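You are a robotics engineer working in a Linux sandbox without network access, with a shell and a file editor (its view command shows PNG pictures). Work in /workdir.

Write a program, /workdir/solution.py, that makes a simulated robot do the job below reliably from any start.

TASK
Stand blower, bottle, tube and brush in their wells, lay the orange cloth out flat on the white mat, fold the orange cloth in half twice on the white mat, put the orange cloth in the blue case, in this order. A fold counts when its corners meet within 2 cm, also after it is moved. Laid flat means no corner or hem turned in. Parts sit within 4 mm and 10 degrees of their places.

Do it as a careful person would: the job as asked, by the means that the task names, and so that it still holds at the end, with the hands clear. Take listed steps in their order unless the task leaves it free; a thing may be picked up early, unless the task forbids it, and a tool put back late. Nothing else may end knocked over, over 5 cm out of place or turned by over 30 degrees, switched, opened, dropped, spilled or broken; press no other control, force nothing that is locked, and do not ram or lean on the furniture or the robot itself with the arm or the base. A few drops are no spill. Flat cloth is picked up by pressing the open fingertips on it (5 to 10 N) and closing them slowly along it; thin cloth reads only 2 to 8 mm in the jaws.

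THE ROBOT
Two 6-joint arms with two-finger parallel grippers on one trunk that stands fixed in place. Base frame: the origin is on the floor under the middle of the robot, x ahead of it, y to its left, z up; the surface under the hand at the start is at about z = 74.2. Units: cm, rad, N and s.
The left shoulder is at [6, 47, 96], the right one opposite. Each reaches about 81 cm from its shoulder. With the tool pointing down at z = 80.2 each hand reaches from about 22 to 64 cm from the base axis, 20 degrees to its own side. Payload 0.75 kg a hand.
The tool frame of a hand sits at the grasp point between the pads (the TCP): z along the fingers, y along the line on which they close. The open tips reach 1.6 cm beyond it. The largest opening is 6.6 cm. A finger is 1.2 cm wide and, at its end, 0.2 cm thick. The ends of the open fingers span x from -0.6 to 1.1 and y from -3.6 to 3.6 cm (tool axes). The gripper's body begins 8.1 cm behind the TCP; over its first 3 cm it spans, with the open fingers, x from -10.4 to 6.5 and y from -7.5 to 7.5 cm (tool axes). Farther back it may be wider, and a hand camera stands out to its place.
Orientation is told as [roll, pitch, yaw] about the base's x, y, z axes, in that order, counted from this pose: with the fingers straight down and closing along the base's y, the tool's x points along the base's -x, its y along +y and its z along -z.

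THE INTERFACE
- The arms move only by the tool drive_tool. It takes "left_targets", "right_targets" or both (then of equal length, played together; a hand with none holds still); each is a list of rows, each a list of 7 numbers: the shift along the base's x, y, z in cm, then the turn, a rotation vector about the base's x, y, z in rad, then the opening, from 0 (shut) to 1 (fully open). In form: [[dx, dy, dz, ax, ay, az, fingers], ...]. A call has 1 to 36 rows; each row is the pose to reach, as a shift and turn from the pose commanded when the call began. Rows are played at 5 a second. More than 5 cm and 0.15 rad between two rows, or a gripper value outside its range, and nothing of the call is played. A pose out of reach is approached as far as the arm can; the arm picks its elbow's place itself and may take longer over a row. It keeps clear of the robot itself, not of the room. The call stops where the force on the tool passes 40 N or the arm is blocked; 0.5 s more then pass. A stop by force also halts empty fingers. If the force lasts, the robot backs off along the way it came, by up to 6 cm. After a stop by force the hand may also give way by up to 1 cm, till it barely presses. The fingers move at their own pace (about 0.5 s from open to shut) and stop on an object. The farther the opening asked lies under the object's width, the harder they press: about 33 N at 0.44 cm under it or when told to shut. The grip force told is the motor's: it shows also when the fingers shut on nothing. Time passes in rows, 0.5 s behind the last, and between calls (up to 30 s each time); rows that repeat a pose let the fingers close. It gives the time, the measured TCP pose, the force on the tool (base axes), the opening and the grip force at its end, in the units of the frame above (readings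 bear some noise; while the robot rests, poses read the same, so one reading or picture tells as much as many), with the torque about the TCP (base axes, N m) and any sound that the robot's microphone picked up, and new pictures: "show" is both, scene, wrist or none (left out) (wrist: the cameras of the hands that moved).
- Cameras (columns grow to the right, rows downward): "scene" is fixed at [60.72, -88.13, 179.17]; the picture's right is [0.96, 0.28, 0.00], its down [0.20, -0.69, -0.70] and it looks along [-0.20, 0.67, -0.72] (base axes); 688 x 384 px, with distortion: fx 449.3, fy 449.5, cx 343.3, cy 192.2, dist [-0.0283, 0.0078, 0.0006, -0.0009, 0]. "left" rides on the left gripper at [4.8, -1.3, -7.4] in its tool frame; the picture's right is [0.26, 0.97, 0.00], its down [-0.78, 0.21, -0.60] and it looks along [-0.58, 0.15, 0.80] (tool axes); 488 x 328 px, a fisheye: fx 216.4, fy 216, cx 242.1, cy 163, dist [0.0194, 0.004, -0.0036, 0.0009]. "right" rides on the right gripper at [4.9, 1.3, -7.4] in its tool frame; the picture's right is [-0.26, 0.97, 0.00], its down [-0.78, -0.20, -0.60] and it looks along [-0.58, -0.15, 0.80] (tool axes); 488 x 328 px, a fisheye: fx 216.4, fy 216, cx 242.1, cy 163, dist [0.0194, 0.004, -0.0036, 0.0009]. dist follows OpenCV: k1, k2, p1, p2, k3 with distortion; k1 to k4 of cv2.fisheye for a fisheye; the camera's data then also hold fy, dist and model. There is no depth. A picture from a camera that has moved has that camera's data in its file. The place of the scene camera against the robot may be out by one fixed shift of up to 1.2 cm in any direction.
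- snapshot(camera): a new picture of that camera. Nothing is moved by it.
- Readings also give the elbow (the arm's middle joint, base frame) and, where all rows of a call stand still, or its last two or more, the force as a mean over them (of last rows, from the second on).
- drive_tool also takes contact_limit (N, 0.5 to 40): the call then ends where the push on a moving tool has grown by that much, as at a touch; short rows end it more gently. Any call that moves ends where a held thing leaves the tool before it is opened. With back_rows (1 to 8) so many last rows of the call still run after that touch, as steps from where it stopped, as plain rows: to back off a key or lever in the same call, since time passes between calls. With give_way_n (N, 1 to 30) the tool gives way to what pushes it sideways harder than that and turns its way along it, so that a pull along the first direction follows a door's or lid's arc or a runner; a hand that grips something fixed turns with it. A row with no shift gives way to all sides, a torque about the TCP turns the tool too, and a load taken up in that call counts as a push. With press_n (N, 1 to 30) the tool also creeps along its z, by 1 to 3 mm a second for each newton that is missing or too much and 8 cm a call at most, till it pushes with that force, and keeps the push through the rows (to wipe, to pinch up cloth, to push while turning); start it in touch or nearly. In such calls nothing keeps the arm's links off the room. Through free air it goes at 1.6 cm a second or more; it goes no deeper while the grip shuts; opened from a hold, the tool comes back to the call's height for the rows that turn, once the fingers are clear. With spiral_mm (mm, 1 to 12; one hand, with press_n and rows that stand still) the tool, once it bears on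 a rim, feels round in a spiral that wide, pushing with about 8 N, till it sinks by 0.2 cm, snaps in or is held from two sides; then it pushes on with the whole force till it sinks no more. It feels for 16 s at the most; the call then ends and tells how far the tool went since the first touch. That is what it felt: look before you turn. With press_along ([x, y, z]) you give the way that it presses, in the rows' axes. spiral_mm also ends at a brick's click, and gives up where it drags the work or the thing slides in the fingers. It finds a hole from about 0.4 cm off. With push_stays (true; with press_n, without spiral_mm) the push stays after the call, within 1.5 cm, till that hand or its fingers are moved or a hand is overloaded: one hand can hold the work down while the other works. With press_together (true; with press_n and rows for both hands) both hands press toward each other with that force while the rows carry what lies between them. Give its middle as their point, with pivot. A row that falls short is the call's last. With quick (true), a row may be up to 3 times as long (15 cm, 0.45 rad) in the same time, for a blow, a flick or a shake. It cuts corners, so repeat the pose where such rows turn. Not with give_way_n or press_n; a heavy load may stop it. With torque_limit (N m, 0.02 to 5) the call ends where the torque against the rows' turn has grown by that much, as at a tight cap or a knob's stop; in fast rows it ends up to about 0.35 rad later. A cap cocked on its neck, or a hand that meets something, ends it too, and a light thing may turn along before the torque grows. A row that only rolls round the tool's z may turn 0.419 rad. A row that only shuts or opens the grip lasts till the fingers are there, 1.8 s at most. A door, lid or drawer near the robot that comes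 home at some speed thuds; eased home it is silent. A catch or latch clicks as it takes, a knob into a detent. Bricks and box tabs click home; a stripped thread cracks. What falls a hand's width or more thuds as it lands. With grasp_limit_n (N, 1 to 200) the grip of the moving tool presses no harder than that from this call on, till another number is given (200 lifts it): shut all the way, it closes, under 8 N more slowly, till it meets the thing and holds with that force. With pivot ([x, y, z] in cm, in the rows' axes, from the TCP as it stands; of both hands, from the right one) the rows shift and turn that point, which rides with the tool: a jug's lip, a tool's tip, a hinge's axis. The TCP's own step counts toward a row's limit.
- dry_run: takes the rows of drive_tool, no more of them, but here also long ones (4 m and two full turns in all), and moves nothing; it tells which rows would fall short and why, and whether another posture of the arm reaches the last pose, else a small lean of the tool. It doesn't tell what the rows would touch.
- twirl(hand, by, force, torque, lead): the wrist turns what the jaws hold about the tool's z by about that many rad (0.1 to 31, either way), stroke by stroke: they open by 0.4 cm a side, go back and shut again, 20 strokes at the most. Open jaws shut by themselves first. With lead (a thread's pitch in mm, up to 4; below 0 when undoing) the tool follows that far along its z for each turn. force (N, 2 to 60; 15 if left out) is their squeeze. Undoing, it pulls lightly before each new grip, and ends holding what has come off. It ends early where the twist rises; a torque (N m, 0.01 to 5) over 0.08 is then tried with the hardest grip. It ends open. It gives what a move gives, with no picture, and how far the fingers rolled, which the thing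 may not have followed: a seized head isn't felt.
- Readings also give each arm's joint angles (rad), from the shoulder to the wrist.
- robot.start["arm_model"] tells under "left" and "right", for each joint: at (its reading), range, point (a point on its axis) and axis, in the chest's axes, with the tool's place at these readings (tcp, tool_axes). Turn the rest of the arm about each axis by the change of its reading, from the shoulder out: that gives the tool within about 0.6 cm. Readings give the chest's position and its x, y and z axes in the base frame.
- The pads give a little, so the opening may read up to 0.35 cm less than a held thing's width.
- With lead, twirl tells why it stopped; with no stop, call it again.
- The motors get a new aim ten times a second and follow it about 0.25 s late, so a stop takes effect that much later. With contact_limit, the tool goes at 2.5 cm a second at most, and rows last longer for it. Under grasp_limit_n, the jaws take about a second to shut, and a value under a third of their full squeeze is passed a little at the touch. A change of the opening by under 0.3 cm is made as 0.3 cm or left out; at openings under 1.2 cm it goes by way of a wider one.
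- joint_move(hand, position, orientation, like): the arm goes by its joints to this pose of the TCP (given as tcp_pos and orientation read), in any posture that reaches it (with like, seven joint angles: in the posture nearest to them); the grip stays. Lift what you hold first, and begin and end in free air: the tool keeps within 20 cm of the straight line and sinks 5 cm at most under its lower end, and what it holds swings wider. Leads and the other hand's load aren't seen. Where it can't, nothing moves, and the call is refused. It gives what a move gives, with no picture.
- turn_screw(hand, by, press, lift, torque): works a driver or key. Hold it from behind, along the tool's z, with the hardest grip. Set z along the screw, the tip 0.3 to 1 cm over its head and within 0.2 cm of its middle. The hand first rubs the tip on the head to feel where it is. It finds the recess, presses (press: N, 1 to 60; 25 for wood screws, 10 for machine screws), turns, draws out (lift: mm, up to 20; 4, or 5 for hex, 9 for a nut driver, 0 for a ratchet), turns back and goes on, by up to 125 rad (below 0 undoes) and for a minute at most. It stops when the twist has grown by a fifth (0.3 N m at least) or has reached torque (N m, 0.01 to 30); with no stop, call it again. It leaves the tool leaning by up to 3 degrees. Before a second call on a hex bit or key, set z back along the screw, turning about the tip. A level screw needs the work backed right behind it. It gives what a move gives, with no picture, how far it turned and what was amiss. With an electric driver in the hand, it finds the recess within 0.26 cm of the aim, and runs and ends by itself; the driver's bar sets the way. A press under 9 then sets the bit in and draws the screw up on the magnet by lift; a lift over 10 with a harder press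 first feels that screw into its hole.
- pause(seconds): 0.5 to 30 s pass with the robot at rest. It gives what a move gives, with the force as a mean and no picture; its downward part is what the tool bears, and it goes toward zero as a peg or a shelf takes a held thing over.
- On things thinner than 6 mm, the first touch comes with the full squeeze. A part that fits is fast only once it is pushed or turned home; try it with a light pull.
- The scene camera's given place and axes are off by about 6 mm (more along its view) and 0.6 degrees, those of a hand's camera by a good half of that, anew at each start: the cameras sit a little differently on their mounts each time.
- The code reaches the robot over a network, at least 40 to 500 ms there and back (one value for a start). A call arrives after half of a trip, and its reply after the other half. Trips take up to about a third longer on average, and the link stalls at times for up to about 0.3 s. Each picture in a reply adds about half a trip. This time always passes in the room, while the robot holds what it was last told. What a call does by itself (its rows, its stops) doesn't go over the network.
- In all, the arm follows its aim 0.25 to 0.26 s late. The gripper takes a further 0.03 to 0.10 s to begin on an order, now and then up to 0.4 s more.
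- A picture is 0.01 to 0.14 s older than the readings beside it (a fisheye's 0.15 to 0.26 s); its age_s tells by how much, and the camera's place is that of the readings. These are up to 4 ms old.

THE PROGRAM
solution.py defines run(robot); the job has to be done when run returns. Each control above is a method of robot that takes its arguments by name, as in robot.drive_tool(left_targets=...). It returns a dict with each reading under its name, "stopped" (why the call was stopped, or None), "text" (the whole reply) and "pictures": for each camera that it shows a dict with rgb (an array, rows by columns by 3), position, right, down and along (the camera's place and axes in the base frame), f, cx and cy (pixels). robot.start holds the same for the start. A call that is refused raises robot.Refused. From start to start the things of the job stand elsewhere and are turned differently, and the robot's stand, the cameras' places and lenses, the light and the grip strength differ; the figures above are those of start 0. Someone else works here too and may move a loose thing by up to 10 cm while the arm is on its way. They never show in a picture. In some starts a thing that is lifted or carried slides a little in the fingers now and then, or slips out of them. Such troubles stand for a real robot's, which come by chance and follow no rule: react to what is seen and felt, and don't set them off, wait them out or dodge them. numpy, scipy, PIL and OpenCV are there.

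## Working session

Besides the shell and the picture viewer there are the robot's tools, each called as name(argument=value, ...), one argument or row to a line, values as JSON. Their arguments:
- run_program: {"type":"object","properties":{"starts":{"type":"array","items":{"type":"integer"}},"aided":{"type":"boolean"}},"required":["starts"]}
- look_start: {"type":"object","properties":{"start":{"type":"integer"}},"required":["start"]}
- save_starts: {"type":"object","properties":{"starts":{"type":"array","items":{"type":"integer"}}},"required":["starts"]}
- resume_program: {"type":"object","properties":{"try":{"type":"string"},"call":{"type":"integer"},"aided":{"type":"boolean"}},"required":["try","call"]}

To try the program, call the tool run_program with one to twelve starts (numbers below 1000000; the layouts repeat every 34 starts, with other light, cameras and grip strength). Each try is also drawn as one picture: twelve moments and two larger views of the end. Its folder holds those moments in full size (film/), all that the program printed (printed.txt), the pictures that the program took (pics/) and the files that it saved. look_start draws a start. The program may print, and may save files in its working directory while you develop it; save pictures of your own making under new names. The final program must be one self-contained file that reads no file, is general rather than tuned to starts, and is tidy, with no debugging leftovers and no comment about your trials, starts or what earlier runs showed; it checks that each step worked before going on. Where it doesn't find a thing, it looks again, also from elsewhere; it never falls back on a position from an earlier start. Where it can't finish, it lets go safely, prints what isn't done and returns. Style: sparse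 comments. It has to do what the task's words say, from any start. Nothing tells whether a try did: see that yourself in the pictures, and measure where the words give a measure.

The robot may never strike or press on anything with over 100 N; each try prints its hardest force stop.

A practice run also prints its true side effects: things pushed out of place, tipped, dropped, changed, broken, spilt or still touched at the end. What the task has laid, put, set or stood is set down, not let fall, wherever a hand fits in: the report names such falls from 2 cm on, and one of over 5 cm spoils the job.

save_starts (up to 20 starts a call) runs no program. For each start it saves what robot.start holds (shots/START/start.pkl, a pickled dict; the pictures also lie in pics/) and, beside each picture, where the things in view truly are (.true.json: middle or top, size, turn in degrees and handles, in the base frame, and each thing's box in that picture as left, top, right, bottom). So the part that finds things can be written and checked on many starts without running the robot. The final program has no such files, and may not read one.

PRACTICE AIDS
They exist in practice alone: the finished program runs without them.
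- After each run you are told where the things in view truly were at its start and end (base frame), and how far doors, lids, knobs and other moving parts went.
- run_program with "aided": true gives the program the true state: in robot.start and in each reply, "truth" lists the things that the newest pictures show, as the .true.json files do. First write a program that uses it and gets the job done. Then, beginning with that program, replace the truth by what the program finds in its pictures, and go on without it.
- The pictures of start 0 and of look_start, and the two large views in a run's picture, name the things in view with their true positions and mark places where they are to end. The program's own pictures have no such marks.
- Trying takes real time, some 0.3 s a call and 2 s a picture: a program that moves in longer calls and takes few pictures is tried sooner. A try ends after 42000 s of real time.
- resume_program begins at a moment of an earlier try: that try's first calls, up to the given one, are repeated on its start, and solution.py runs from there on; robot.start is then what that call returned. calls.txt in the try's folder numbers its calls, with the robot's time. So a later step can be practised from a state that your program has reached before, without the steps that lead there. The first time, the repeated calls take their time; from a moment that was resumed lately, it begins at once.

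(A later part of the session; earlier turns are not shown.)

```bash
cd /workdir && cat src/f_cloth.py
```

```text
# ---------------------------------------------------------------- handling cloth

FOREARM = 30.3
HAND_BALLS = np.array([(-8, 0, -11, 2.5), (-4, 0, -11, 2.5), (4.5, 0, -9, 2.5), (0, 5, -10.5, 2.5), (0, -5, -10.5, 2.5),
                       (0, 0, -12, 3.5), (0, 0, -18, 4), (0, 0, -4.5, 2.5), (0, 0, -1, 1.5)])


def arms_gap(poses):
    """How near the two hands come to each other, or to the other's forearm."""
    balls = []
    for arm, (p, R) in poses.items():
        wrist = p + R @ TIP - HAND_LENGTH * R[:, 2]
        out = wrist - arm.shoulder
        elbow = wrist - out / 2 + np.sqrt(max(FOREARM**2 - out @ out / 4, 0)) * unit(np.cross(out, np.cross(UP, out)))
        balls.append(np.r_[np.c_[p + HAND_BALLS[:, :3] @ R.T, HAND_BALLS[:, 3]], np.linspace([*wrist, 4.5], [*elbow, 4.5], 9)])
    a, b = balls
    return np.min(norm(a[:, None, :3] - b[:, :3]) - a[:, 3:] - b[:, 3])


class Grip:
    """Where the open fingertips come down on the cloth, the bearing on which they close, and how they shift meanwhile."""

    def __init__(self, point, closing, width, drift=np.zeros(3), lean=np.zeros(3), slope=0.0):
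        self.point, self.closing, self.width = at_height(point, MAT_Z), closing, width
        self.drift, self.lean, self.slope = drift, lean, slope
        self.pose = None


class ClothHands(ItemHands):
    """Looks at the cloth, pinches it and lets go of it."""

    def __init__(self, robot):
        super().__init__(robot)
        self.cloth_at = self.outline = None
        self.misses = 0
        self.wary = True

    def cloth_views(self, centre, height, dip):
        """Pictures from two sides, by both hands where both get there."""
        poses = {arm: self.viewpoint(arm, centre, height, -arm.side * np.pi / 2 - bearing(centre - arm.shoulder), 0.7, dip)
                 for arm in self.arms if abs(centre[1]) < 22}
        if poses and None not in poses.values() and arms_gap(poses) > 2:
            self.move({arm: [arm.raised(arm.pose, 86 - arm.pose[0][2]), pose] for arm, pose in poses.items()},
                      dict.fromkeys(poses, 1.0), step=3.5, rest=2)
            return [self.look(arm) for arm in self.arms]
        arm = min(self.arms, key=lambda arm: norm(centre - arm.shoulder))
        return [view for swing in (0.6, -0.6) if (view := self.look_at(arm, centre, height - 5, swing + dip - 0.37))]

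    def see_cloth(self, height=37.0):
        places = [self.cloth_at] + [self.mat.point(x, y) for x, y in ((-8, 35), (0, 0), (12, 35), (-5, -30))]
        for centre in [place for place in places if place is not None]:
            try:
                outline = Outline(self.cloth_views(centre, height, 0.37), centre)
                if norm((outline.centre - centre)[:2]) > 9:
                    outline = Outline(self.cloth_views(outline.centre, height, 0.37), outline.centre)
                if not outline.whole:
                    outline = Outline(outline.views + self.cloth_views(outline.centre, height, 0.62), outline.centre)
            except Lost:
                continue
            self.cloth_at, self.outline = outline.centre, outline
            note(self, outline)  #D
            return outline
        raise Trouble("the cloth is nowhere to be seen")

    def can_take(self, arm, grip):
        pose = grip.pose = (arm.level_hand if grip.width else arm.hand)(grip.point, grip.closing, grip.lean)
        return (bool(pose) and self.room(pose) > 1 and hand_gap(pose, grip.width, self.obstacles()) > 0.5
                and arm.reaches(pose, (pose[0] + 5 * UP, pose[1])))

    def bear_down(self, rows, press=4, **options):
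        """Plays rows of (shift, opening) while the fingertips press on the table."""
        targets = {arm.name + "_targets": [[*map(float, shift), 0.0, 0.0, 0.0, float(grip)] for shift, grip in steps]
                   for arm, steps in rows.items()}
        for arm, steps in rows.items():
            arm.grip = steps[-1][1]
        return self.call("drive_tool", **targets, press_n=press, press_along=[0, 0, -1], **options)["stopped"]

    def land(self, arms, press=4):
        for _ in range(5):
            before = {arm: arm.tip[2] for arm in arms}
            self.bear_down({arm: [(np.zeros(3), arm.grip)] * 4 for arm in arms}, press)
            if all(before[arm] - arm.tip[2] < 0.04 or arm.force[2] > press + 1.5 for arm in arms):
                break

    def hover(self, grips):
        """Brings the hands over their grips and sees whether the cloth is still there."""
        if len(grips) == 1:
            self.take_turn(*grips)
        goals = {arm: arm.raised(grip.pose, 10) for arm, grip in grips.items()}
        ways = [arm.sweep(arm.pose, goal, np.linspace(0.1, 0.9, 9)) for arm, goal in goals.items()]
        if len(grips) == 2 and min(arms_gap(dict(zip(goals, poses))) for poses in zip(*ways)) < 1.5:
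            self.park(*grips)
            self.move({arm: [(arm.shoulder + (aside := rot(0.4 * arm.side * UP)) @ (p - arm.shoulder) + 5 * UP, aside @ R)]
                       for arm, (p, R) in goals.items()}, step=3)
        self.move({arm: [goal] for arm, goal in goals.items()}, dict.fromkeys(grips, 1.0), step=3)
        self.wary = not (self.wary and any(self.outline.moved_in(self.look(arm)) for arm in grips))
        if not self.wary:
            raise Lost("the cloth is not where it was")

    def touch_down(self, grips, press):
        """Presses the fingertips, both bearing alike, on the cloth."""
        tips = {arm: grip.point + abs(grip.slope) * grip.width / 2 * UP for arm, grip in grips.items()}
        axes = {arm: rot(grip.slope * heading(grip.closing - np.pi / 2)) @ grip.pose[1] for arm, grip in grips.items()}

        def above(height):
            return {arm: [(tips[arm] + height * UP - axes[arm] @ TIP, axes[arm])] for arm in grips}

        for _ in range(3):
            self.move(above(2.5), {arm: grip.width / FULL_OPEN for arm, grip in grips.items()}, step=2)
            self.move(above(0.5), step=1.2)
            self.land(grips, press)
            miss = {arm: at_height(arm.tip - grip.point, 0.0) for arm, grip in grips.items()}
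            log("  down", *[np.r_[miss[a][:2], slope(a), a.tip[2], a.force[2]] for a in grips])  #D
            tilt = {arm: (arm.slope - grip.slope) * (grip.width > 0) for arm, grip in grips.items()}
            if all(abs(tilt[arm]) < 0.014 + 0.15 * abs(grip.slope) and norm(miss[arm]) < (0.4 if grip.width else 1.0) for arm, grip in grips.items()):
                return
            for arm in grips:
                tips[arm] = tips[arm] - 0.8 * miss[arm]
                axes[arm] = rot(0.8 * tilt[arm] * np.cross(UP, axes[arm][:, 1])) @ axes[arm]

    def pinch(self, grips, press=4, squeeze=15, thickness=0.07):
        self.touch_down(grips, press)
        shares = np.r_[np.linspace(0, 1, 7)[1:], 1, 1]
        for _ in range(4):
            gaps = {arm: arm.opening * (arm.opening > 1.2) for arm in grips}
            stopped = self.bear_down({arm: [(s * gaps[arm] / grip.width * grip.drift, (1 - s) * gaps[arm] / FULL_OPEN) for s in shares]
                                      for arm, grip in grips.items()}, press, grasp_limit_n=squeeze)
            log("  closing", stopped, [(a.opening, self.reading[a.name + "_grasp_force"]) for a in grips])  #D
            if not stopped:
                break
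        self.call("pause", seconds=1.0)
        rel(self, "  pinched")  #D
        if any(arm.opening < thickness for arm in grips):
            self.misses += 1
            self.unpinch(grips)
            raise Lost("the cloth did not come between the fingers")

    def unpinch(self, grips):
        """Opens the fingers on the table, so that they draw the pinched place smooth again."""
        self.land(grips, 3)
        shares = np.r_[np.linspace(0, 1, 7)[1:], 1]
        rows = {}
        for arm, grip in grips.items():
            back = -rot(UP * (arm.closing - grip.closing)) @ grip.drift
            rows[arm] = [(s * back, s * grip.width / FULL_OPEN) for s in shares]
        self.bear_down(rows, 3, grasp_limit_n=200)
        self.lift_off(grips)

    def lift_off(self, arms):
        self.move({arm: [(arm.pose[0] + 1.5 * UP, arm.pose[1]), arm.raised(arm.pose, 6)] for arm in arms}, step=1.5)

    def release(self, sweeps, leans=None):
        """Opens a little and smooths the pinched place down along each hand's sweep."""
        self.fingers(dict.fromkeys(sweeps, 0.3), grasp_limit_n=200)
        self.trace({arm: [(arm.tip + sweep + rise * UP, arm.closing) for rise in (0, 7)] for arm, sweep in sweeps.items()},
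                   step=1.0, leans=leans)

    def draw(self, routes, **options):
        """Moves hands that hold cloth."""
        stopped = self.trace(routes, **options)
        if stopped or any(arm.opening < 0.04 for arm in routes):
            log("  draw", stopped, [a.opening for a in routes])  #D
            raise Lost("the cloth has slipped")

    def drop_safely(self):
        """Lays down on the mat whatever cloth is still in a hand."""
        holding = [arm for arm in self.arms if arm.grip == 0 and arm.opening > 0.04]
        empty = [arm for arm in self.arms if arm not in holding]
        if empty:
            self.park(*empty)
            self.fingers(dict.fromkeys(empty, 1.0), grasp_limit_n=200)
        if holding:
            middle = np.mean([arm.tip for arm in holding], 0)
            high = max(middle[2], MAT_Z + 14)
            for x, y in ((-8, 2), (-2, 8), (0, 14)):
                place = self.mat.point(x, y * sum(arm.side for arm in holding), 1.5)
                stations = at_height(middle, high), at_height(place, high), place
                with contextlib.suppress(OutOfReach):
                    self.trace({arm: [(arm.tip + station - middle, arm.closing) for station in stations] for arm in holding})
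                    break
            else:
                self.move({arm: [(at_height(arm.pose[0], high), arm.pose[1])]
                           + [arm.radial_hand(self.mat.point(-5, 12 * arm.side, z)) for z in (14, 1.5)] for arm in holding})
            self.fingers(dict.fromkeys(holding, 0.6), grasp_limit_n=200)
            self.lift_off(holding)
            self.cloth_at = self.mat.point(-4, 0)


# ---------------------------------------------------------------- spreading the cloth

# a swing that throws the hanging cloth out behind the hands: how far they are short of their goal, and how high
SWING = (19, 31.5), (31, 31.5), (20, 25), (15, 15), (11, 11), (6, 7)
RAISING = (8, 0), (20, 0.3), (28, 0.65), (33, 1)


class Hang:
    """Where both hands are while the cloth hangs between them, to be laid down away from the robot (way 1) or towards it (-1)."""

    def __init__(self, mat, grips, turns, way):
        self.mat, self.grips, self.turns, self.way = mat, grips, turns, way
        left, right = (grip.point + grip.drift for grip in grips.values())
        self.first, self.half = (left + right) / 2, norm(left - right) / 2 - 0.5
        self.skew, self.aside = wrap(bearing(left - right) - np.pi / 2 - mat.yaw), 0.0

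    def at(self, x, z, share=1.0):
        """Each hand's point and closing, this share of the way from the grips to a hem held at x across the mat."""
        centre = at_height(self.first + share * (self.mat.point(x, self.aside) - self.first), MAT_Z + z)
        across = heading(self.mat.yaw + np.pi / 2 + (1 - share) * self.skew)
        places = {}
        for arm, grip in self.grips.items():
            inset = 1.3 + (grip.width - 0.6) * np.cos(grip.closing + self.turns[arm] - self.mat.yaw) ** 2
            places[arm] = (centre + arm.side * self.half * across - share * self.way * inset * self.mat.R[:, 0],
                           grip.closing + share * self.turns[arm])
        return places

    def poses(self, *place):
        return {arm: arm.hand(*hold) for arm, hold in self.at(*place).items()}

    def keep_off(self, balls, end):
        """Shifts the lay to the left till the right hand stays clear of these balls."""
        arm = [*self.grips][1]
        for self.aside in np.arange(0, 8, 0.5):
            holds = [(self.at(end - back * self.way, z)[arm], out) for back, z, out in ((11, 9, 0), (6, 6, 0), (0, 0, 3))]
            if all(hand_gap(arm.hand(point - out * self.mat.R[:, 1], closing), 4.0, balls) > 0 for (point, closing), out in holds):
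                return

    def gap(self):
        return min(arms_gap({arm: grip.pose for arm, grip in self.grips.items()}), arms_gap(self.poses(-16, 0)) - 4 * (self.half > 10.5),
                   *[arms_gap(self.poses(0, z, share)) for z, share in RAISING])


class Spreader(ClothHands):
    """Hangs the cloth by its likeliest corners and lays it down, again and again, till it lies flat."""

    def __init__(self, robot):
        super().__init__(robot)
        self.stale = 0  # how often a nearly flat cloth has been laid again without being turned
        self.strokes = np.zeros(4)

    def corner_grips(self, arm, outline, vertex, toward):
        """Ways to pinch a vertex. Cloth rises in a fold when the fingers close along a hem; on the bias it only shrinks."""
        width = 3.6 + 0.7 * (self.misses % 3)
        grips = []
        for way in sorted(vertex.ways, key=lambda way: -way @ toward, reverse=self.misses % 2 == 1):
            inward = np.cross(UP, way) * np.sign(cross(vertex.outward, way))
            point = vertex.point + (width / 2 + 0.7 + 1.3 / np.tan(np.clip(vertex.angle, 0.7, 1.8))) * way + 1.3 * inward
            grips += [Grip(point, bearing(way) + flip, width, width / 2 * way) for flip in (0, np.pi)]
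        for skew in np.arange(1, 13) * np.pi / 6 + np.pi / 3:
            grips.append(Grip(vertex.point - 3.4 * vertex.outward, bearing(vertex.outward) + skew, 5.2))
        for rank, grip in enumerate(grips):
            grip.rank = min(rank // 2, 3)
            if outline.depth(grip.point)[0] > 0.6 and self.case.gap(grip.point) > 4 and self.can_take(arm, grip):
                yield grip

    @staticmethod
    def twist(arm, point, closing):
        return wrap(closing - np.pi / 2 - bearing(point - arm.shoulder))

    def turns_freely(self, arm, grip, stations):
        """Whether the wrist can follow to these (point, turn)."""
        start = self.twist(arm, grip.point, grip.closing) + bearing(grip.point - arm.shoulder)
        return all(abs(start + turn - bearing(point - arm.shoulder)) < 2.65 for point, turn in [(grip.point, 0)] + stations)

    def drape(self, outline, vertex):
        """The left hand hangs the cloth by one corner and draws it out across the mat; gives whether it could."""
        arm = self.left
        end = next((p for y in np.arange(-11, 10) if norm(((p := self.mat.point(-6, y)) - arm.shoulder)[:2]) < 66), self.mat.point(-6, 10))
        start = self.mat.point(-6, min(self.mat.local(end)[1] + 55, 47))
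        turn = wrap(self.mat.yaw - np.pi / 2 - bearing(vertex.outward))
        for grip, turn in itertools.product(self.corner_grips(arm, outline, vertex, -vertex.outward), (turn, turn - 2 * np.pi * np.sign(turn))):
            early = turn - np.clip(turn, -1, 1)
            if self.turns_freely(arm, grip, [(start, early), (end, turn)]):
                break
        else:
            return False
        log("drape", outline.vertices.index(vertex), grip.rank, self.mat.local(grip.point), grip.closing, turn)  #D
        self.hover({arm: grip})
        self.pinch({arm: grip})
        early, late, way = grip.closing + early, grip.closing + turn, unit(end - start)
        self.draw({arm: [(grip.point + 12 * UP, grip.closing), (start + 42 * UP, early)]}, step=2.5)
        self.cloth_at = end - 17 * way
        self.draw({arm: [(start + 4 * way + 36 * UP, early), (start + 22 * way + 25 * UP, late),
                         (end - 7 * way + 4 * UP, late), (end + 0.6 * UP, late)]})
        self.unpinch({arm: grip})
        return True

    def lay_plan(self, outline, a, b):
        """How the left hand takes vertex a and the right hand b, or None."""
        line = b.point - a.point
        turn = wrap(self.mat.yaw - np.pi / 2 - bearing(line))
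        if abs(turn) > 1.9:
            return None
        way = -np.sign(cross(line, outline.centre - a.point))
        options, turns = [], {}
        for arm, vertex in zip(self.arms, (a, b)):
            turns[arm] = turn + np.clip(wrap(self.mat.yaw + np.arctan2(arm.side, way) - bearing(vertex.outward) - turn), -1.2, 1.2)
            stations = [(self.mat.point(x, 11 * arm.side), turns[arm]) for x in (-20, 15)]
            options.append([grip for grip in self.corner_grips(arm, outline, vertex, arm.side * line) if self.turns_freely(arm, grip, stations)][:4])
        hangs = [Hang(self.mat, dict(zip(self.arms, grips)), turns, way) for grips in itertools.product(*options)]
        return min([hang for hang in hangs if hang.gap() > 1.5], default=None,
                   key=lambda hang: sum(grip.rank for grip in hang.grips.values()) - 0.1 * min(hang.gap(), 8))

    def lay(self, hang, taut):
        """Swings the cloth out and lays it down. The hands come down inwards, which keeps the held corners from turning
        under, and then open on the mat while they draw the hem straight."""
        def along(*places, **options):
            self.draw({arm: [hang.at(*place)[arm] for place in places] for arm in self.arms}, **options)

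        grips, way, across = hang.grips, hang.way, self.mat.R[:, 1]
        self.hover(grips)
        self.pinch(grips)
        self.cloth_at = self.mat.centre
        along(*[(0, z, share) for z, share in RAISING])
        while hang.half < 17 and not taut:
            hang.half += 0.6
            along((0, 33), step=0.5)
            reached, pull = (self.left.tip - self.right.tip) @ across / 2, (self.right.force - self.left.force) @ across / 2
            log("   pull", hang.half, reached, pull)  #D
            if pull > 9 or (pull > 3 and reached < hang.half - 0.25):
                hang.half = reached - 0.5
                break
        near, far = max(STAND_X + 4.5 - self.mat.centre[0], -28), min(66.5 - self.mat.centre[0], FAR_WALL - 9)
        end = min(15, far - 1) if way > 0 else -16
        hang.keep_off(self.obstacles(), end)
        along((end - 7 * way, 31.5), rest=4)
        swing = [hang.poses(np.clip(end - back * way, near, far), z) for back, z in SWING]
        self.follow({arm: [poses[arm] for poses in swing] for arm in grips}, rest=0, quick=True)
        along((end - 2 * way, 4), (end, 2.8))
        hang.half -= np.clip((arms_gap(hang.poses(end, 0)) - 1) / 2, 0, 2)
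        along((end, 0.6), step=0.8)
        self.land(grips, 2)
        self.bear_down({arm: [(5 * share * arm.side * across, min(1, 1.5 * share) * grip.width / FULL_OPEN)
                              for share in np.r_[np.linspace(0.1, 1, 10), 1]] for arm, grip in grips.items()}, 2, grasp_limit_n=200)
        self.lift_off(grips)

    def haul(self, outline):
        """Lifts the cloth by any place that a hand can take and brings it to the mat."""
        inside = outline.grid.xy[::14, ::14][outline.mask[::14, ::14]]
        places = sorted(at_height(inside, MAT_Z), key=lambda place: norm(place - outline.centre))
        for place, arm, swing in itertools.product(places, self.arms, (0, 0.7, -0.7, 1.4, -1.4)):
            grip = Grip(place, bearing(place - arm.shoulder) + np.pi / 2 + swing, 5.0)
            if outline.depth(place)[0] > 2 and self.can_take(arm, grip) and hand_gap(grip.pose, grip.width, self.case.spheres()) > 0.5:
                log("haul", arm.name, place)  #D
                self.hover({arm: grip})
                self.pinch({arm: grip}, press=7)
                self.draw({arm: [(place + 32 * UP, grip.closing)]})
                return self.drop_safely()
        raise Trouble("the cloth is out of reach")

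    def stroke_starts(self, arm, corner, outward, inward):
        """Where the shut fingers can come down near a corner to draw it outward along a hem."""
        for inset, roll in itertools.product((1.0, 2.2, 3.5, 5.0), (0, np.pi / 2, -np.pi / 2)):
            closing = bearing(corner - arm.shoulder) + np.pi / 2 + roll
            start, end = (Grip(corner + inset * inward - back * outward, closing, 0.0) for back in (3.5, 1.0))
            if self.can_take(arm, start) and self.can_take(arm, end):
                start.pose = max(start.pose, end.pose, key=lambda pose: pose[1][2, 2])
                yield start

    def short_hem(self, outline):
        """The side that most needs drawing straight, or None."""
        dents = outline.dents()[0]
        need = SIDE - outline.sides() + np.maximum(dents, np.roll(dents, -1)) / 2 - self.strokes
        return np.argmax(need + [0, 0.5, 0, 0.5] * (need > 1.1)) if need.max() > 1.1 else None

    def smooth(self, outline):
        """Both hands press on the ends of a hem that lies short, draw it straight and brush its corners down."""
        side, corners = self.short_hem(outline), outline.quad()
        self.strokes[side] += 1
        ends = dict(zip(self.arms, corners[list(((0, 1), (2, 1), (2, 3), (3, 0))[side])]))
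        middle = sum(ends.values()) / 2
        ways, inward = {arm: unit(end - middle) for arm, end in ends.items()}, unit(corners.mean(0) - middle)
        pairs = itertools.product(*[self.stroke_starts(arm, end, ways[arm], inward) for arm, end in ends.items()])
        grips = next((dict(zip(ends, pair)) for pair in pairs if arms_gap({arm: grip.pose for arm, grip in zip(ends, pair)}) > 2), None)
        log("  stroke", side, grips and [((g.point - middle) @ inward, np.arccos(-g.pose[1][2, 2])) for g in grips.values()])  #D
        if not grips:
            self.strokes[side] = 9
            return
        self.hover(grips)
        self.touch_down(grips, 2)
        run = (SIDE - outline.sides()[side]) / 2 + 1.3
        self.bear_down({arm: [(share * run * ways[arm], 0.0) for share in np.r_[np.linspace(0.2, 1, 5), 1, 1]] for arm in grips}, 4)
        tell(self, "drawn")  #D
        self.trace({arm: [(arm.tip + 0.6 * UP, arm.closing)] for arm in grips})
        offs = {arm: Grip(end + (run + 1) * ways[arm] - inward, arm.closing, 0.0) for arm, end in ends.items()}
        if all(self.can_take(arm, off) for arm, off in offs.items()):
            self.trace({arm: [(at_height(point, MAT_Z + 0.4), arm.closing) for point in (arm.tip, off.point)] for arm, off in offs.items()}, step=1.0)
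            tell(self, "brushed")  #D
        self.lift_off(grips)

    def pair_score(self, outline, a, b):
        """How much is to be gained by holding two vertices, and whether they are seen to be the ends of a straight hem."""
        line = b.point - a.point
        apart = norm(line)
        in_line = min(max(way @ line for way in a.ways), -min(way @ line for way in b.ways)) > 0.96 * apart
        hem = in_line and abs(apart - SIDE) < 2
        depths = cross(unit(line), outline.grid.xy[outline.mask] - a.point[:2])
        beyond = np.mean(depths > 0)
        score = (a.score + 0.15) * (b.score + 0.15) * np.exp(-abs(apart - SIDE) / 15 - min(beyond, 1 - beyond) / 0.25)
        if hem:
            # the swing opens what is turned in at the far end, but not along the sides
            filled = np.sum(np.abs(depths) < 24) * outline.grid.step**2 / (24 * SIDE)
            score *= 3 + 6 * min(filled, 1) ** 10
        if apart > SIDE + 2 and outline.area > 380:
            score *= 0.25
        if abs(line @ self.mat.R[:, 1]) > 0.7 * apart:
            score *= 0.3**self.stale
        return score * (1 if beyond > 0.5 else 2), hem

    def spread_once(self, outline):
        self.strokes = np.zeros(4)
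        couples = [(a, b) for a, b in itertools.permutations(outline.vertices, 2) if norm(a.point - b.point) > 15 and outline.area > 260]
        for (score, hem), a, b in sorted([(self.pair_score(outline, a, b), a, b) for a, b in couples], key=lambda option: -option[0][0]):
            hang = self.lay_plan(outline, a, b)
            if hang:
                log("lay", outline.vertices.index(a), outline.vertices.index(b), score, hem, [g.rank for g in hang.grips.values()], hang.skew, hang.way, self.stale)  #D
                if self.stale == 3:
                    hang.way = -hang.way
                self.lay(hang, hem)
                self.stale = (self.stale + 1) % 4 if outline.area > 650 and abs(hang.skew) < 0.8 else 0
                return
        vertices = outline.vertices if self.case.gap(outline.centre) > 0 else []
        for vertex in sorted(vertices, key=lambda v: -(v.score + 0.2) * norm(v.point - outline.centre) ** 2):
            if self.drape(outline, vertex):
                return
        self.haul(outline)
```

```bash
cd /workdir && cat src/g_fold.py; cat e66.py; cat e67.py
```

```text
# ---------------------------------------------------------------- folding the cloth and putting it away

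class Folder(Spreader):
    def __init__(self, robot):
        super().__init__(robot)
        self.creased = False

    def first_fold(self, outline):
        """The cloth is hung from its middle line and laid down, which lines the halves up by itself."""
        near_right, far_right, far_left, near_left = outline.quad()
        middles = (near_left + far_left) / 2, (near_right + far_right) / 2
        across, way = unit(middles[0] - middles[1]), self.mat.R[:, 0]
        grips = {arm: Grip(middle - 2 * arm.side * across, bearing(across) - arm.side * np.pi / 2, 4.0) for arm, middle in zip(self.arms, middles)}
        if not all(self.can_take(arm, grip) for arm, grip in grips.items()):
            raise OutOfReach("the cloth's sides are out of reach")
        self.hover(grips)
        self.pinch(grips)
        self.cloth_at = self.mat.point(self.hem_line() + 7.3, 3.3)
        first, end = (self.left.tip + self.right.tip) / 2, self.cloth_at + 6 * way
        offsets = {arm: 0.98 * at_height(arm.tip - first, 0.0) for arm in grips}
        turn = wrap(bearing(way) + np.pi / 2 - bearing(across))

        def along(*places, **options):
            self.draw({arm: [(at_height(point, MAT_Z + z) + rot(UP * share * turn) @ offsets[arm], grip.closing + share * turn)
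                             for point, z, share in places] for arm, grip in grips.items()}, step=1.5, **options)

        along((first, 17, 0), (end - 20 * way, 17, 1), rest=4)
        along(*[(end - back * way, z, 1) for back, z in ((18.4, 14), (14, 11), (4, 4), (0, 1.1))])
        self.release(dict.fromkeys(grips, 4 * way))
        self.creased, self.misses = False, 0

    def crease(self, outline):
        """Both hands stroke the first fold flat, from its middle to its ends."""
        near_right, far_right, far_left, _ = outline.quad()
        middle, across = (far_right + far_left) / 2 + 0.8 * unit(near_right - far_right), unit(far_left - far_right)
        grips = {arm: Grip(middle + 3 * arm.side * across, bearing(across) - arm.side * np.pi / 2, 0.0, lean=-0.6 * arm.side * across)
                 for arm in self.arms}
        if not all(self.can_take(arm, grip) for arm, grip in grips.items()):
            raise OutOfReach("the fold is out of reach")
        log("  gap", arms_gap({arm: grip.pose for arm, grip in grips.items()}))  #D
        self.hover(grips)
        self.touch_down(grips, 6)
        tell(self, "on fold"); snap(self, "on fold")  #D
        self.bear_down({arm: [(run * arm.side * across, 0.0) for run in np.linspace(0.8, 11, 14)] for arm in grips}, 6)
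        tell(self, "creased"); snap(self, "creased")  #D
        self.lift_off(grips)
        self.creased = True

    def hem_line(self):
        """Where on the mat the hems are to lie: within the left hand's reach, and with room for the right one beside the wells."""
        return np.clip(32 - self.mat.centre[0], -18, -10.5)

    def take_edge(self, arm, loose, closed, along, flap, thickness):
        """Takes an open edge this far along from its loose corners: the outer finger pushes all layers up against the inner one."""
        way, width = unit(closed - loose), flap + 1.3
        inward = arm.side * np.cross(way, UP)
        grip = Grip(loose + along * way + (flap - width / 2) * inward, bearing(way) + np.pi / 2, width, width / 2 * inward,
                    slope=-0.06 * arm.side)
        if not self.can_take(arm, grip):
            raise OutOfReach("the cloth's edge is out of reach")
        self.hover({arm: grip})
        self.pinch({arm: grip}, press=5, squeeze=200, thickness=thickness)
        tell(self, "pinched"); wide(self, "pinched", arm)  #D
        return grip, inward

    def second_fold(self, outline):
        """The left hand carries the half's left end over to the right one, and strokes the edge down there."""
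        arm, (near_right, far_right, far_left, near_left) = self.left, outline.quad()
        grip, way = self.take_edge(arm, near_left, far_left, 5.8, 3.4, 0.2)
        first, last = at_height(arm.tip, MAT_Z + 0.3), near_right + 6.6 * unit(far_right - near_right) - 5 * way + 1.2 * UP
        self.cloth_at = last - 2.5 * way

        def poses(points):
            return [arm.leaning(point, grip.closing, np.outer(np.linspace(0, 0.9, 90), way))[0] for point in points]

        self.follow({arm: poses(first + (1 - np.cos(angle)) / 2 * (last - first) + 9 * np.sin(angle) * UP
                                for angle in np.linspace(0.1, np.pi, 26))})
        tell(self, "down"); wide(self, "down", arm); log("  lean", arm.pose[1][:, 2])  #D
        self.fingers({arm: 0.3}, grasp_limit_n=200)
        self.follow({arm: [(p + abs(R[2, 1]) * UP, R) for p, R in poses(last + run * way for run in range(1, 6))]})
        tell(self, "swept"); wide(self, "swept", arm)  #D
        self.lift_off([arm])
        tell(self, "FOLDED")  #D

    def in_case(self, outline):
        return np.abs(self.case.local(outline.points)[:, :2]).max() < Case.HALF

    def stow(self, outline):
        """The open edge is turned up against the inner finger, and by it the cloth is drawn in over the case's wall."""
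        arm, (loose, closed, _, _), back = self.right, outline.quad(), self.case.R[:, 1]
        flap, along = ((4.0, 6.2), (4.5, 7.0), (4.2, 5.5))[self.misses % 3]
        grip, inward = self.take_edge(arm, loose, closed, along, flap, 0.25)
        pinched = arm.pose
        self.draw({arm: [(arm.tip + 3 * inward + 5 * UP, grip.closing)]}, step=1.2, rest=3, leans={arm: 0.25 * inward})
        view = self.look(arm)
        beneath = [loose + x * unit(closed - loose) + y * inward for x in range(0, 8) for y in (2, 2.5, 3)]
        tell(self, "raised"); wide(self, "raised", arm); log("  beneath", np.mean(is_orange(sample(view.colours(), view.project(beneath)))))  #D
        if np.mean(is_orange(sample(view.colours(), view.project(beneath)))) > 0.6:
            self.misses += 1
            self.go(arm, (pinched[0] + 0.5 * UP, pinched[1]), step=1)
            self.unpinch({arm: grip})
            tell(self, "back")  #D
            raise Lost("a layer has stayed on the mat")
        rough = Case.guess(self.scene(), self.mat)
        log("  case off", rough and rough.place - self.case.place)  #D
        if rough and norm(rough.centre - self.case.centre) > 2:
            self.place_case(rough)
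        places = (2, 16), (4.5, 11), (7, 9), (12, 5)
        if V.get("drag"): places = (-5, 7.5), (0, 8.5), (5, 8), (12, 5.5)  #D
        self.draw({arm: [(at_height(arm.tip, MAT_Z + places[0][1]), grip.closing)]}, step=1.2)
        self.cloth_at = self.case.point(0, 0, Case.FLOOR)
        for places, lean in (places, 0.0), ([(15, 0.8)], 0.4):
            self.draw({arm: [(self.case.point(along - 7.5, Case.HALF - way, Case.FLOOR + z), bearing(back)) for way, z in places]},
                      step=1.2, leans={arm: lean * back})
        tell(self, "in"); wide(self, "in", arm)  #D
        self.release({arm: UP - 3.3 * back}, {arm: lean * back})
        tell(self, "STOWED")  #D
def turn(c,o,angle=-np.pi/2,r=11,press=4,grow=1.0,goal=(-3,-3),off=5,n=20):
    nr,fr,fl,nl=o.quad(); m=(nr+fr+fl+nl)/4; v=unit(fl+nl-fr-nr); u=np.cross(v,UP); G=c.mat.point(*goal)
    path={a:[m+s*(G-m)+rot(s*angle*UP)@(a.side*(r+s*grow)*v-np.sign(angle)*a.side*off*u) for s in np.linspace(0,1,n)] for a in c.arms}
    grips={}
    for a,P in path.items():
        far=max(P,key=lambda p:norm(p-a.shoulder)); z=a.radial_hand(far)[1][:,2]
        grips[a]=Grip(P[0],bearing(far-a.shoulder)+np.pi/2,0.0,lean=unit(at_height(z,0))*np.arccos(-z[2]))
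    assert all(c.can_take(a,g) for a,g in grips.items())
    log('gap',min(arms_gap({a:(g.pose[0]+path[a][i]-g.point,g.pose[1]) for a,g in grips.items()}) for i in range(n)))
    c.hover(grips); c.touch_down(grips,press)
    c.bear_down({a:[(p-P[0],0.0) for p in P[1:]+P[-1:]] for a,P in path.items()},press); tell(c,'turned')
    c.lift_off(grips); c.cloth_at=G
def m2(c,o,w=6,press=9,ins=(2,2),lean=.55,sq=15,way=1,slack=.98,low=1.3,top=17,shift=0,ang=-1.65,sweep=4,path=((18.4,14),(14,11),(4,4))):
    turn(c,o,ang); o=c.see_cloth(32)
    nr,fr,fl,nl=o.quad(); mids=(nl+fl)/2,(nr+fr)/2; across=unit(mids[0]-mids[1]); u=np.cross(across,UP); W=way*c.mat.R[:,0]
    G={a:Grip(m-i*a.side*across+shift*way*u,bearing(across)-a.side*np.pi/2,w,lean=-lean*a.side*across) for a,m,i in zip(c.arms,mids,ins)}
    assert all(c.can_take(a,g) for a,g in G.items())
    log('gap',arms_gap({a:g.pose for a,g in G.items()}),[g.pose[1][:,2] for g in G.values()])
    c.hover(G); c.pinch(G,press,sq); tell(c,'pinch'); snap(c,'pinch',*G)
    first=(c.left.tip+c.right.tip)/2; end=c.mat.point(-3+9*way,-3); offs={a:slack*at_height(a.tip-first,0.) for a in G}; t=wrap(np.pi/2-bearing(across))
    leans={a:-lean*a.side*c.mat.R[:,1] for a in G}
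    def along(*ps,**k): c.draw({a:[(at_height(p,MAT_Z+z)+rot(UP*s*t)@offs[a],g.closing+s*t) for p,z,s in ps] for a,g in G.items()},step=1.5,leans=leans,**k)
    along((first,top,0),(end-20*W,top,1),rest=4); tell(c,'hang'); snap(c,'hang',*G)
    along(*[(end-b*W,z,1) for b,z in list(path)+[(0,low)]]); tell(c,'down'); snap(c,'down',*G)
    c.release(dict.fromkeys(G,sweep*W),leans); tell(c,'FOLDED'); snap(c,'end'); c.cloth_at=end-7*W
def run(robot):
    e=Exp(robot,'/workdir/runs/116_start87/packed'); V.update(popq()); log('SEEN 0 VARIANT',V)
    def body(c):
        c.cloth_at=c.mat.point(-4,3); o=c.see_cloth(32)
        m2(c,o,**V)
        o=seen(c,27); SNAPS.extend([draw_note(NOTES[-1],k,210,12,o) for k in (0,1)]); sheet(SNAPS,'sheet.png',6)
    record(e.c,robot,body)
def gath(c,G,press,to,rows=3):
    for _ in range(3):
        if not c.bear_down({a:[(np.zeros(3),g) for g in np.r_[np.linspace(a.opening/6.6,to/6.6,rows+1)[1:],to/6.6]] for a in G},press,grasp_limit_n=200): break
def sl(c,tag,o0):
    d=cc(c)-o0; log(f'  {tag:8} dx',d[:,0],'dy',d[:,1],[(a.opening,c.reading[a.name+'_grasp_force']) for a in c.arms],'x',np.array([a.tip[0] for a in c.arms])-o0[:,0].mean())
def ridge(c,a,o0,press,stop,rise,sq,ask):
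    gath(c,[a],press,stop,4); p,S=a.pose; p=p+(MAT_Z+rise-a.tip[2])*UP
    c.go(a,(p+.5*UP,S),step=1); c.go(a,(p,S),step=1); sl(c,'rise',o0); wide(c,'rise',a)
    for k in ask: c.fingers({a:k/6.6},5,grasp_limit_n=sq); sl(c,f'ask {k}',o0)
    wide(c,'shut',a)
def m2(c,o,w=(5.6,5.0),stop=2.8,rise=1.2,press=7,ins=(1.6,1.5),lean=.55,slack=.98,low=1.8,top=17,shift=(-.35,-.45),sweep=2,path=((18.4,14),(14,11),(4,4)),lift=3,sq=200,ask=(.5,),both=1):
    L,R=c.arms; nr,fr,fl,nl=o.quad(); mids=(nl+fl)/2,(nr+fr)/2; across=unit(mids[0]-mids[1]); u=np.cross(across,UP); W=c.mat.R[:,0]
    G={a:Grip(m-i*a.side*across+s*u,bearing(across)-a.side*np.pi/2,wi,lean=-lean*a.side*across) for a,m,i,s,wi in zip(c.arms,mids,ins,shift,w)}
    assert all(c.can_take(a,g) for a,g in G.items())
    c.wary=False; c.move({a:[a.raised(g.pose,10)] for a,g in G.items()},step=3); c.touch_down(G,press); o0=cc(c); sl(c,'on',o0)
    if both: ridge(c,R,o0,press,2.2,1.0,sq,ask)
    else: gath(c,[R],press,0,6); sl(c,'right',o0); wide(c,'right',R)
    if lift: c.go(R,(R.pose[0]+lift*UP,R.pose[1]),step=1)
    ridge(c,L,o0,press,stop,rise,sq,ask)
    first=(c.left.tip+c.right.tip)/2; end=c.mat.point(6,-3); offs={a:slack*at_height(a.tip-first,0.) for a in G}; t=wrap(np.pi/2-bearing(across))
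    leans={a:-lean*a.side*c.mat.R[:,1] for a in G}
    def along(*ps,**k): c.draw({a:[(at_height(p,MAT_Z+z)+rot(UP*s*t)@offs[a],g.closing+s*t) for p,z,s in ps] for a,g in G.items()},step=1.5,leans=leans,**k)
    along((first,top,0),(end-20*W,top,1),rest=4); tell(c,'hang'); wide(c,'hang',L)
    along(*[(end-b*W,z,1) for b,z in list(path)+[(0,low)]]); tell(c,'down')
    c.release(dict.fromkeys(G,sweep*W),leans); tell(c,'FOLDED'); c.cloth_at=end-7*W
    o=c.see_cloth(27); SNAPS.append(draw_note(NOTES[-1],1,210,12,o)); sheet(SNAPS,'sheet.png',6)
def run(robot):
    e=Exp(robot,'/workdir/runs/116_start87/packed'); V.update(popq()); log('SEEN 0 VARIANT',V)
    def body(c):
        c.outline=o=Outline([c.look(a) for a in c.arms],c.mat.point(-3,-3))
        m2(c,o,**V)
    record(e.c,robot,body)
```

```bash
cd /workdir && sed -n 372,392p src/a_core.py; cat src/b_survey.py; cat dev.py | head -150; cat build.sh full.py
```

```text
        points, axes = np.empty((6, 3)), np.empty((6, 3))
        for i in range(6):
            if i in (2, 3):
                t = t + R @ unit(self.points[i] - self.points[i - 1]) * e[9 + i]
            points[i], axes[i] = R @ self.points[i] + t, R @ self.axes[i]
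            R = R @ rot(self.axes[i] * (q[i] + e[i] - self.q0[i]))
            t = points[i] - R @ self.points[i]
        return R @ (self.p0 + self.R0 @ e[19:22]) + t, R @ self.R0, points, axes

    def nominal(self, q):
        return self.forward(q, np.zeros_like(self.errors))[:2]

    def inverse(self, p, R, q=None, slack=False):
        """Joint readings for a pose, well inside the joints' ranges, or None; with slack, near enough will do."""
        if q is None:
            yaw = bearing(p - 20 * R[:, 2] - self.shoulder)
            roll = rotvec(attitude(yaw).T @ R)[2]
            q = np.array([-self.side * yaw, 0.3, 1.3, 0, 1.2, roll * np.sign(self.axes[5] @ self.R0[:, 2])])
        low, high = self.limits[:, 0] + 0.08, self.limits[:, 1] - 0.08
        low[2] = 0.3 if slack else 0.45
        for _ in range(25):


# ---------------------------------------------------------------- getting to know the workplace

class Cell(Rig):
    """The robot in its workplace, with everything measured against the mat."""

    def __init__(self, robot):
        super().__init__(robot)
        self.mat = None

    def home(self, arm):
        p = arm.shoulder + np.array([25.0, -9.0 * arm.side, 6.0])
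        return p, attitude(bearing(p - arm.shoulder))

    def park(self, *arms):
        self.move({arm: [arm.raised(arm.pose, 92 - arm.pose[0][2]), self.home(arm)] for arm in arms}, step=3.5)

    def radial(self, arm, p, tilt=0.0, roll=0.0):
        return np.asarray(p, float), attitude(bearing(p - arm.shoulder), tilt, roll)

    def find_mat(self):
        start = self.robot.start
        views = [self.scene(start)] + [arm.view(start) for arm in self.arms]
        for lean in (0.0, 0.3, None):
            self.mat = Mat.find(views)
            if self.mat:
                return
            if lean is None:
                raise Trouble("the white mat is not to be seen")
            for arm in self.arms:
                self.go(arm, (self.home(arm)[0] + 6 * UP, attitude(-arm.side * (0.9 - 2 * lean), lean)))
                views.append(self.look(arm))
            views.append(self.scene())

    def calibration_views(self, arm, plan):
        views = []
        for reach, turn, z, tilt, roll in plan:
            yaw = bearing(self.mat.centre - arm.shoulder) + arm.side * turn
            pose = at_height(arm.shoulder + reach * heading(yaw), z), attitude(yaw, tilt, arm.side * roll)
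            try:
                self.go(arm, pose, step=3.5, rest=2)
            except OutOfReach:
                continue
            views.append(self.look(arm))
        return views

    def calibrate(self):
        self.find_mat()
        plans = ([(32, 0.0, 101, 0.05, 0.0), (40, 0.45, 101, -0.25, -1.1), (50, 0.35, 99, 0.0, -1.0), (50, 0.0, 100, -0.3, 0.0),
                  (47, -0.2, 96, 0.0, 0.9), (40, -0.15, 94, 0.4, 0.6), (46, 0.0, 108, 0.35, -0.4)],
                 [(36, 0.2, 104, 0.0, -0.4), (52, 0.1, 97, -0.2, -0.5), (44, -0.1, 99, 0.1, 0.5), (36, -0.1, 96, 0.2, 0.2)])
        self.park(*self.arms)
        for arm in self.arms:
            views = []
            for plan in plans:
                views += self.calibration_views(arm, plan)
                if views and arm.calibrate(views, self.mat) < 0.45:
                    break
            else:
                raise Trouble(f"the {arm.name} camera does not make out the mat")
            if arm is self.left:
                self.mat = Mat(self.mat.centre[:2] - arm.errors[6:8], self.mat.yaw)
                arm.errors[6:8] = 0
                arm.calibrate(views, self.mat)
            self.park(arm)
        self.calibrate_scene()

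    def calibrate_scene(self):
        given = self.scene()
        prior = np.r_[[1.5] * 3, [0.015] * 3]
        x = np.zeros(6)

        def moved(x):
            return given.placed(given.p + x[:3], rot(x[3:]) @ given.R)

        for reach in (14, 6, 3):
            points, pixels, normal = self.mat.edges_in(moved(x), reach)
            x = optimize.least_squares(
                lambda x: np.r_[((moved(x).project(points) - pixels) * normal).sum(1), 0.5 * x / prior],
                x, x_scale=prior, loss="soft_l1", f_scale=reach / 8).x
        view = moved(x)
        self.scene_pose = view.p, view.R
        whites = self.mat.white_in(view)
        if len(whites) > 20:
            self.scene_white = np.median(whites, 0)


import pickle, time, os, glob
np.set_printoptions(suppress=True, linewidth=200, precision=2)
def state_of(c):
    d={k:v for k,v in c.__dict__.items() if k not in ('robot','left','right','arms','reading','holder','outline','packed')}; d['npacked']=[i.name for i in c.packed]
    a=[{k:v for k,v in arm.__dict__.items() if k not in ('rig','sightings','finger_edges')} for arm in c.arms]
    return d,a,{k:v for k,v in c.reading.items() if k!='pictures'}
class U(pickle.Unpickler):
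    def find_class(self,m,n):
        return globals()[n] if n in globals() and isinstance(globals()[n],type) else super().find_class(m,n)
def plain(o):
    if isinstance(o,dict): return {k:plain(v) for k,v in o.items()}
    if isinstance(o,(list,tuple)): return type(o)(plain(v) for v in o)
    if type(o).__module__==__name__: return {'__cls':type(o).__name__,**plain(o.__dict__)}
    return o
def unplain(o):
    if isinstance(o,dict):
        d={k:unplain(v) for k,v in o.items()}
        if '__cls' in d:
            x=object.__new__(globals()[d.pop('__cls')]); x.__dict__.update(d); return x
        return d
    if isinstance(o,(list,tuple)): return type(o)(unplain(v) for v in o)
    return o
def dump(o,name): pickle.dump(plain(o),open(name+'.pkl','wb'))
def load(name): return unplain(pickle.load(open(name if name.endswith('.pkl') else name+'.pkl','rb')))
def checkpoint(c,name):
    dump(state_of(c),name); print('CHECKPOINT',name,'t',c.reading['t'],flush=True)
def restore(cls,robot,name):
    d,a,rd=load(name)
    c=object.__new__(cls); c.__dict__.update(d); c.robot=robot
    c.reading={**rd,**(robot.start if robot else {})}
    c.arms=[]
    for x in a:
        arm=object.__new__(Arm); arm.__dict__.update(x); arm.rig=c; arm.sightings=[]; arm.finger_edges=None; c.arms.append(arm)
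    c.arms=tuple(c.arms); c.left,c.right=c.arms
    c.packed=[i for i in c.items if i.name in d.get('npacked',[p.name for p in d.get('packed',[])])]; c.holder=c.outline=None; c.cloth_state='x'
    if len(c.packed)==4: c.heap=c.heap[:0]
    if c.case and len(c.case.place)==3: c.case=Case(*c.case.place)
    return c
def truth(c,name):
    return next((t for t in c.reading.get('truth',[]) if name in t['name']),None)
def sheet(ims,name,cols=3,scale=1):
    ims=[np.nan_to_num(i).clip(0,255).astype(np.uint8) for i in ims]
    ims=[cv2.cvtColor(i,8) if i.ndim==2 else i for i in ims]
    H=max(i.shape[0] for i in ims); W=max(i.shape[1] for i in ims)
    ims=[cv2.copyMakeBorder(i,0,H-i.shape[0],0,W-i.shape[1],0) for i in ims]
    while len(ims)%cols: ims.append(ims[0]*0)
    im=np.vstack([np.hstack(ims[i:i+cols]) for i in range(0,len(ims),cols)])
    if scale!=1: im=cv2.resize(im,None,fx=scale,fy=scale,interpolation=cv2.INTER_AREA if scale<1 else cv2.INTER_CUBIC)
    cv2.imwrite(name,im[:,:,::-1])
def log(*a):
    print(*[str(x).replace('np.float64','').replace('array','') if not isinstance(x,float) else round(x,2) for x in a],file=open('log.txt','a'),flush=True)
def ct(c):
    t=truth(c,'cloth')
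    return t and f"own {t['own_corners']} open {t['lies_open']} top {t['top_z']}"
class Exp:
    def __init__(s,robot,name):
        s.c=c=restore(Job if 'Job' in globals() else Folder,robot,name); c.__dict__.setdefault('misses',0); c.stale=0; c.strokes=np.zeros(4); c.wary=True; c.laid=None; s.ims=[]; s.t=time.time()
        for a in c.arms: a.grip=1.0 if a.opening>6.3 else 0.0 if a.opening<1 else a.opening/6.6
    def snap(s,*a,tag=''):
        c=s.c
        for x in a:
            v=c.scene() if x is None else c.look(x); im=v.rgb
            if x is None:
                u=v.project(c.mat.point(0,0,12)).astype(int); x0=int(np.clip(u[0]-122,0,688-244)); y0=int(np.clip(u[1]-82,0,384-164))
                im=cv2.resize(im[y0:y0+164,x0:x0+244],None,fx=2,fy=2,interpolation=cv2.INTER_CUBIC)
            im=im.copy(); cv2.putText(im,f'{len(s.ims)} {tag}',(5,20),0,.6,(255,255,0),2); s.ims.append(im)
        log(len(s.ims)-1,tag,c.reading['t'],round(time.time()-s.t),ct(c),c.left.opening,c.right.opening)
        sheet(s.ims,'sheet.png',4,.8)
        return v
    def own(s): return np.array(truth(s.c,'cloth')['own_corners'])
def pinch(c,goals,width=4.0,force=4,z=MAT_Z,hover=6,rows=6):
    def at(a,h):
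        p,R=goals[a]; return at_height(p,z+h)-R@TIP,R
    c.move({a:[at(a,hover)] for a in goals},{a:width/6.6 for a in goals})
    c.move({a:[at(a,0.8)] for a in goals},step=1.5); c.settle({a:at(a,0.8) for a in goals},.2,1)
    for a in goals:
        for k in range(4):
            z0=a.tip[2]
            r=c.call('drive_tool',**{a.name+'_targets':[[0]*6+[a.grip]]*5},press_n=force,press_along=[0,0,-1])
            log('  pressed',a.tip,r[a.name+'_contact_force'],r['stopped'],r['t'])
            if z0-a.tip[2]<0.08 and k or a.tip[2]<z+.35: break
        r=c.call('drive_tool',**{a.name+'_targets':[[0]*6+[float(g)] for g in np.r_[np.linspace(a.grip,0,rows+1)[1:],0]]},press_n=force,press_along=[0,0,-1])
        a.grip=0; a.play[1:3]=1
        log('  closed',a.tip,r[a.name+'_contact_force'],r['stopped'],a.opening,r['t'],ct(c))
def held(c,x,z,half,turn,y=0):
    # turn: +45deg = far corner bisector, 0 = along x, -45deg = near corner bisector
    return {a:(c.mat.point(x,y+a.side*half,z),(0 if a.side>0 else np.pi)+a.side*turn) for a in c.arms}
def run2(c,*ws,**k): return c.trace({a:[w[a] for w in ws] for a in c.arms},**k)
def forces(c): return c.reading['left_contact_force'],c.reading['right_contact_force']
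def lay(e,near=-15.5):
    c=e.c; L,R=c.arms
    c.move({a:[(a.pose[0]+6*UP,a.pose[1])] for a in c.arms})
    h=min(10,norm(L.tip-R.tip)/2)
    run2(c,held(c,-2,22,h,.2),held(c,0,33,9.5,0))
    run2(c,held(c,0,33,10.7,0),step=.4)
    r=run2(c,held(c,0,33,16,0),contact_limit=5,step=.4)
    d=norm(L.tip-R.tip); log('stretch',r,d,forces(c)); h=d/2-.5
    run2(c,held(c,6,33,h,0)); e.snap(None); log(forces(c))
    r=run2(c,held(c,near+30,30,h,0),held(c,near+27,25.5,h,0),held(c,near+14,13,h,-.2),held(c,near+3,3,h,-.7),held(c,near,.8,h,-.78),step=2)
    log(r,forces(c),L.tip,R.tip); e.snap(None,L,R)
    c.fingers({L:.3,R:.3},3); e.snap(L,R)
    run2(c,held(c,near-3,.8,h+3,-.78),held(c,near-3,8,h+3,-.78),step=1)
    c.move({a:[(c.mat.point(-10,a.side*14,24),attitude(-a.side*.9,-.1))] for a in c.arms},{L:1,R:1}); e.snap(None,L,R)
def reach_pinch(c,a,p,yaw):
    for t in np.arange(0,.9,.1):
        A=attitude(yaw,t)
        if a.inverse(at_height(p,MAT_Z-.5)-A@TIP+1.5*heading(yaw),A) is not None: log('tilt',t); return p,A
def pinch2(c,goals,force=4,z=MAT_Z,rows=7,keep=1.0):
    # goals: arm -> (outer finger point, outward bearing, closing bearing, width)
    def at(a,h):
        p,out,cl,w=goals[a]; return at_height(p-keep*w/2*heading(out),z+h),cl
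    def pose(a,h):
        p,cl=at(a,h); yaw=cl-np.pi/2
        for t in np.arange(0,.9,.05):
            A=attitude(yaw,t); wr=at(a,0)[0]-A@TIP-20*A[:,2]
            if norm(wr-a.shoulder)<EASY_REACH: break
        return p-A@TIP,A
    c.move({a:[pose(a,6)] for a in goals},{a:goals[a][3]/6.6 for a in goals})
    c.move({a:[pose(a,0.8)] for a in goals},step=1.5); c.settle({a:pose(a,0.8) for a in goals},.15,2)
    log(' aim',[a.tip-at(a,.8)[0] for a in goals])
    for k in range(4):
        z0={a:a.tip[2] for a in goals}
        r=c.call('drive_tool',**{a.name+'_targets':[[0]*6+[a.grip]]*5 for a in goals},press_n=force,press_along=[0,0,-1])
        log('  pressed',[a.tip-at(a,0)[0] for a in goals],forces(c),r['stopped'],r['t'])
        if all(z0[a]-a.tip[2]<0.08 and k or a.tip[2]<z+.35 for a in goals): break
    r=c.call('drive_tool',**{a.name+'_targets':[[*map(float,-keep*s*goals[a][3]/2*heading(goals[a][1])),0,0,0,float(a.grip*(1-s))] for s in np.r_[np.linspace(0,1,rows+1)[1:],1]] for a in goals},press_n=force,press_along=[0,0,-1])
    for a in goals: a.grip=0; a.play[1:3]=1
    log('  closed',[a.tip for a in goals],forces(c),r['stopped'],[a.opening for a in goals],r['t'],ct(c))
def overview(e,tag=''):
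    c=e.c
    c.move({a:[(c.mat.point(-10,a.side*15,24),attitude(-a.side*.9,-.1))] for a in c.arms},{a:1 for a in c.arms}); e.snap(None,*c.arms,tag=tag)
def slope(a): return np.degrees(a.pose[1][2,1])
def press(c,arms,rows,force):
    return c.call('drive_tool',**{a.name+'_targets':rows[a] for a in arms},press_n=force,press_along=[0,0,-1])
def pinch3(c,a,p,cl,w,force=4,bias=0,fix=True,rows=7):
    def pose(h):
        A=attitude(cl-np.pi/2); A=rot(A[:,0]*-np.radians(bias))@A; return at_height(p,MAT_Z+h)-A@TIP,A
    c.go(a,pose(4),grip=w/6.6); c.go(a,pose(.8),step=1.5); s=[slope(a)]
    for k in range(4):
        z0=a.tip[2]; press(c,[a],{a:[[0]*6+[a.grip]]*4},force); s.append(slope(a))
        if z0-a.tip[2]<0.08 and k or a.tip[2]<MAT_Z+.35: break
    for k in range(3 if fix else 0):
        if abs(slope(a)-bias)<.25: break
        R=a.pose[1]; turn=R[:,0]*np.radians(slope(a)-bias)*np.sign(-R[2,2]); shift=R@TIP-rot(turn)@R@TIP
        press(c,[a],{a:[[*map(float,shift),*map(float,turn),a.grip]]*3},force); s.append(slope(a))
    o0=np.array(truth(c,'cloth')['own_corners']); t0=c.reading['t']; z=a.tip[2]; f=c.reading[a.name+'_contact_force']; tq=c.reading[a.name+'_torque']
    r=press(c,[a],{a:[[0]*6+[float(a.grip*(1-s))] for s in np.r_[np.linspace(0,1,rows+1)[1:],1]]},force); a.grip=0; a.play[1:3]=1
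    o1=np.array(truth(c,'cloth')['own_corners'])
#!/bin/bash
# usage: build.sh [experiment.py]
cd /workdir
if [ -n "$1" ]; then cat src/[a-y]_*.py dev.py "$1" > solution.py; else cat src/[a-z]_*.py | grep -v "#D$" > solution.py; fi
cat src/[a-y]_*.py dev.py > lib.py
python3 -c "import ast;ast.parse(open('solution.py').read())"
ROUNDS=22
def run(robot):
    V['drag']=int(abs(robot.start['left_tcp_pos'][0])*100)%2; log('VARIANT',V)
    def body(c):
        try:
            c.calibrate(); c.calibrated=1; c.pack_items()
            c.park(*c.arms); checkpoint(c,'packed'); log('CALL',c.ncalls)
            c.pack_cloth(); c.park(*c.arms); log('DONE',c.reading['t'],c.ncalls)
        except Trouble as e:
            log('FAILED',traceback.format_exc()[-500:]); print('FAILED',e); c.let_go_of_all()
    record(Job,robot,body)
```

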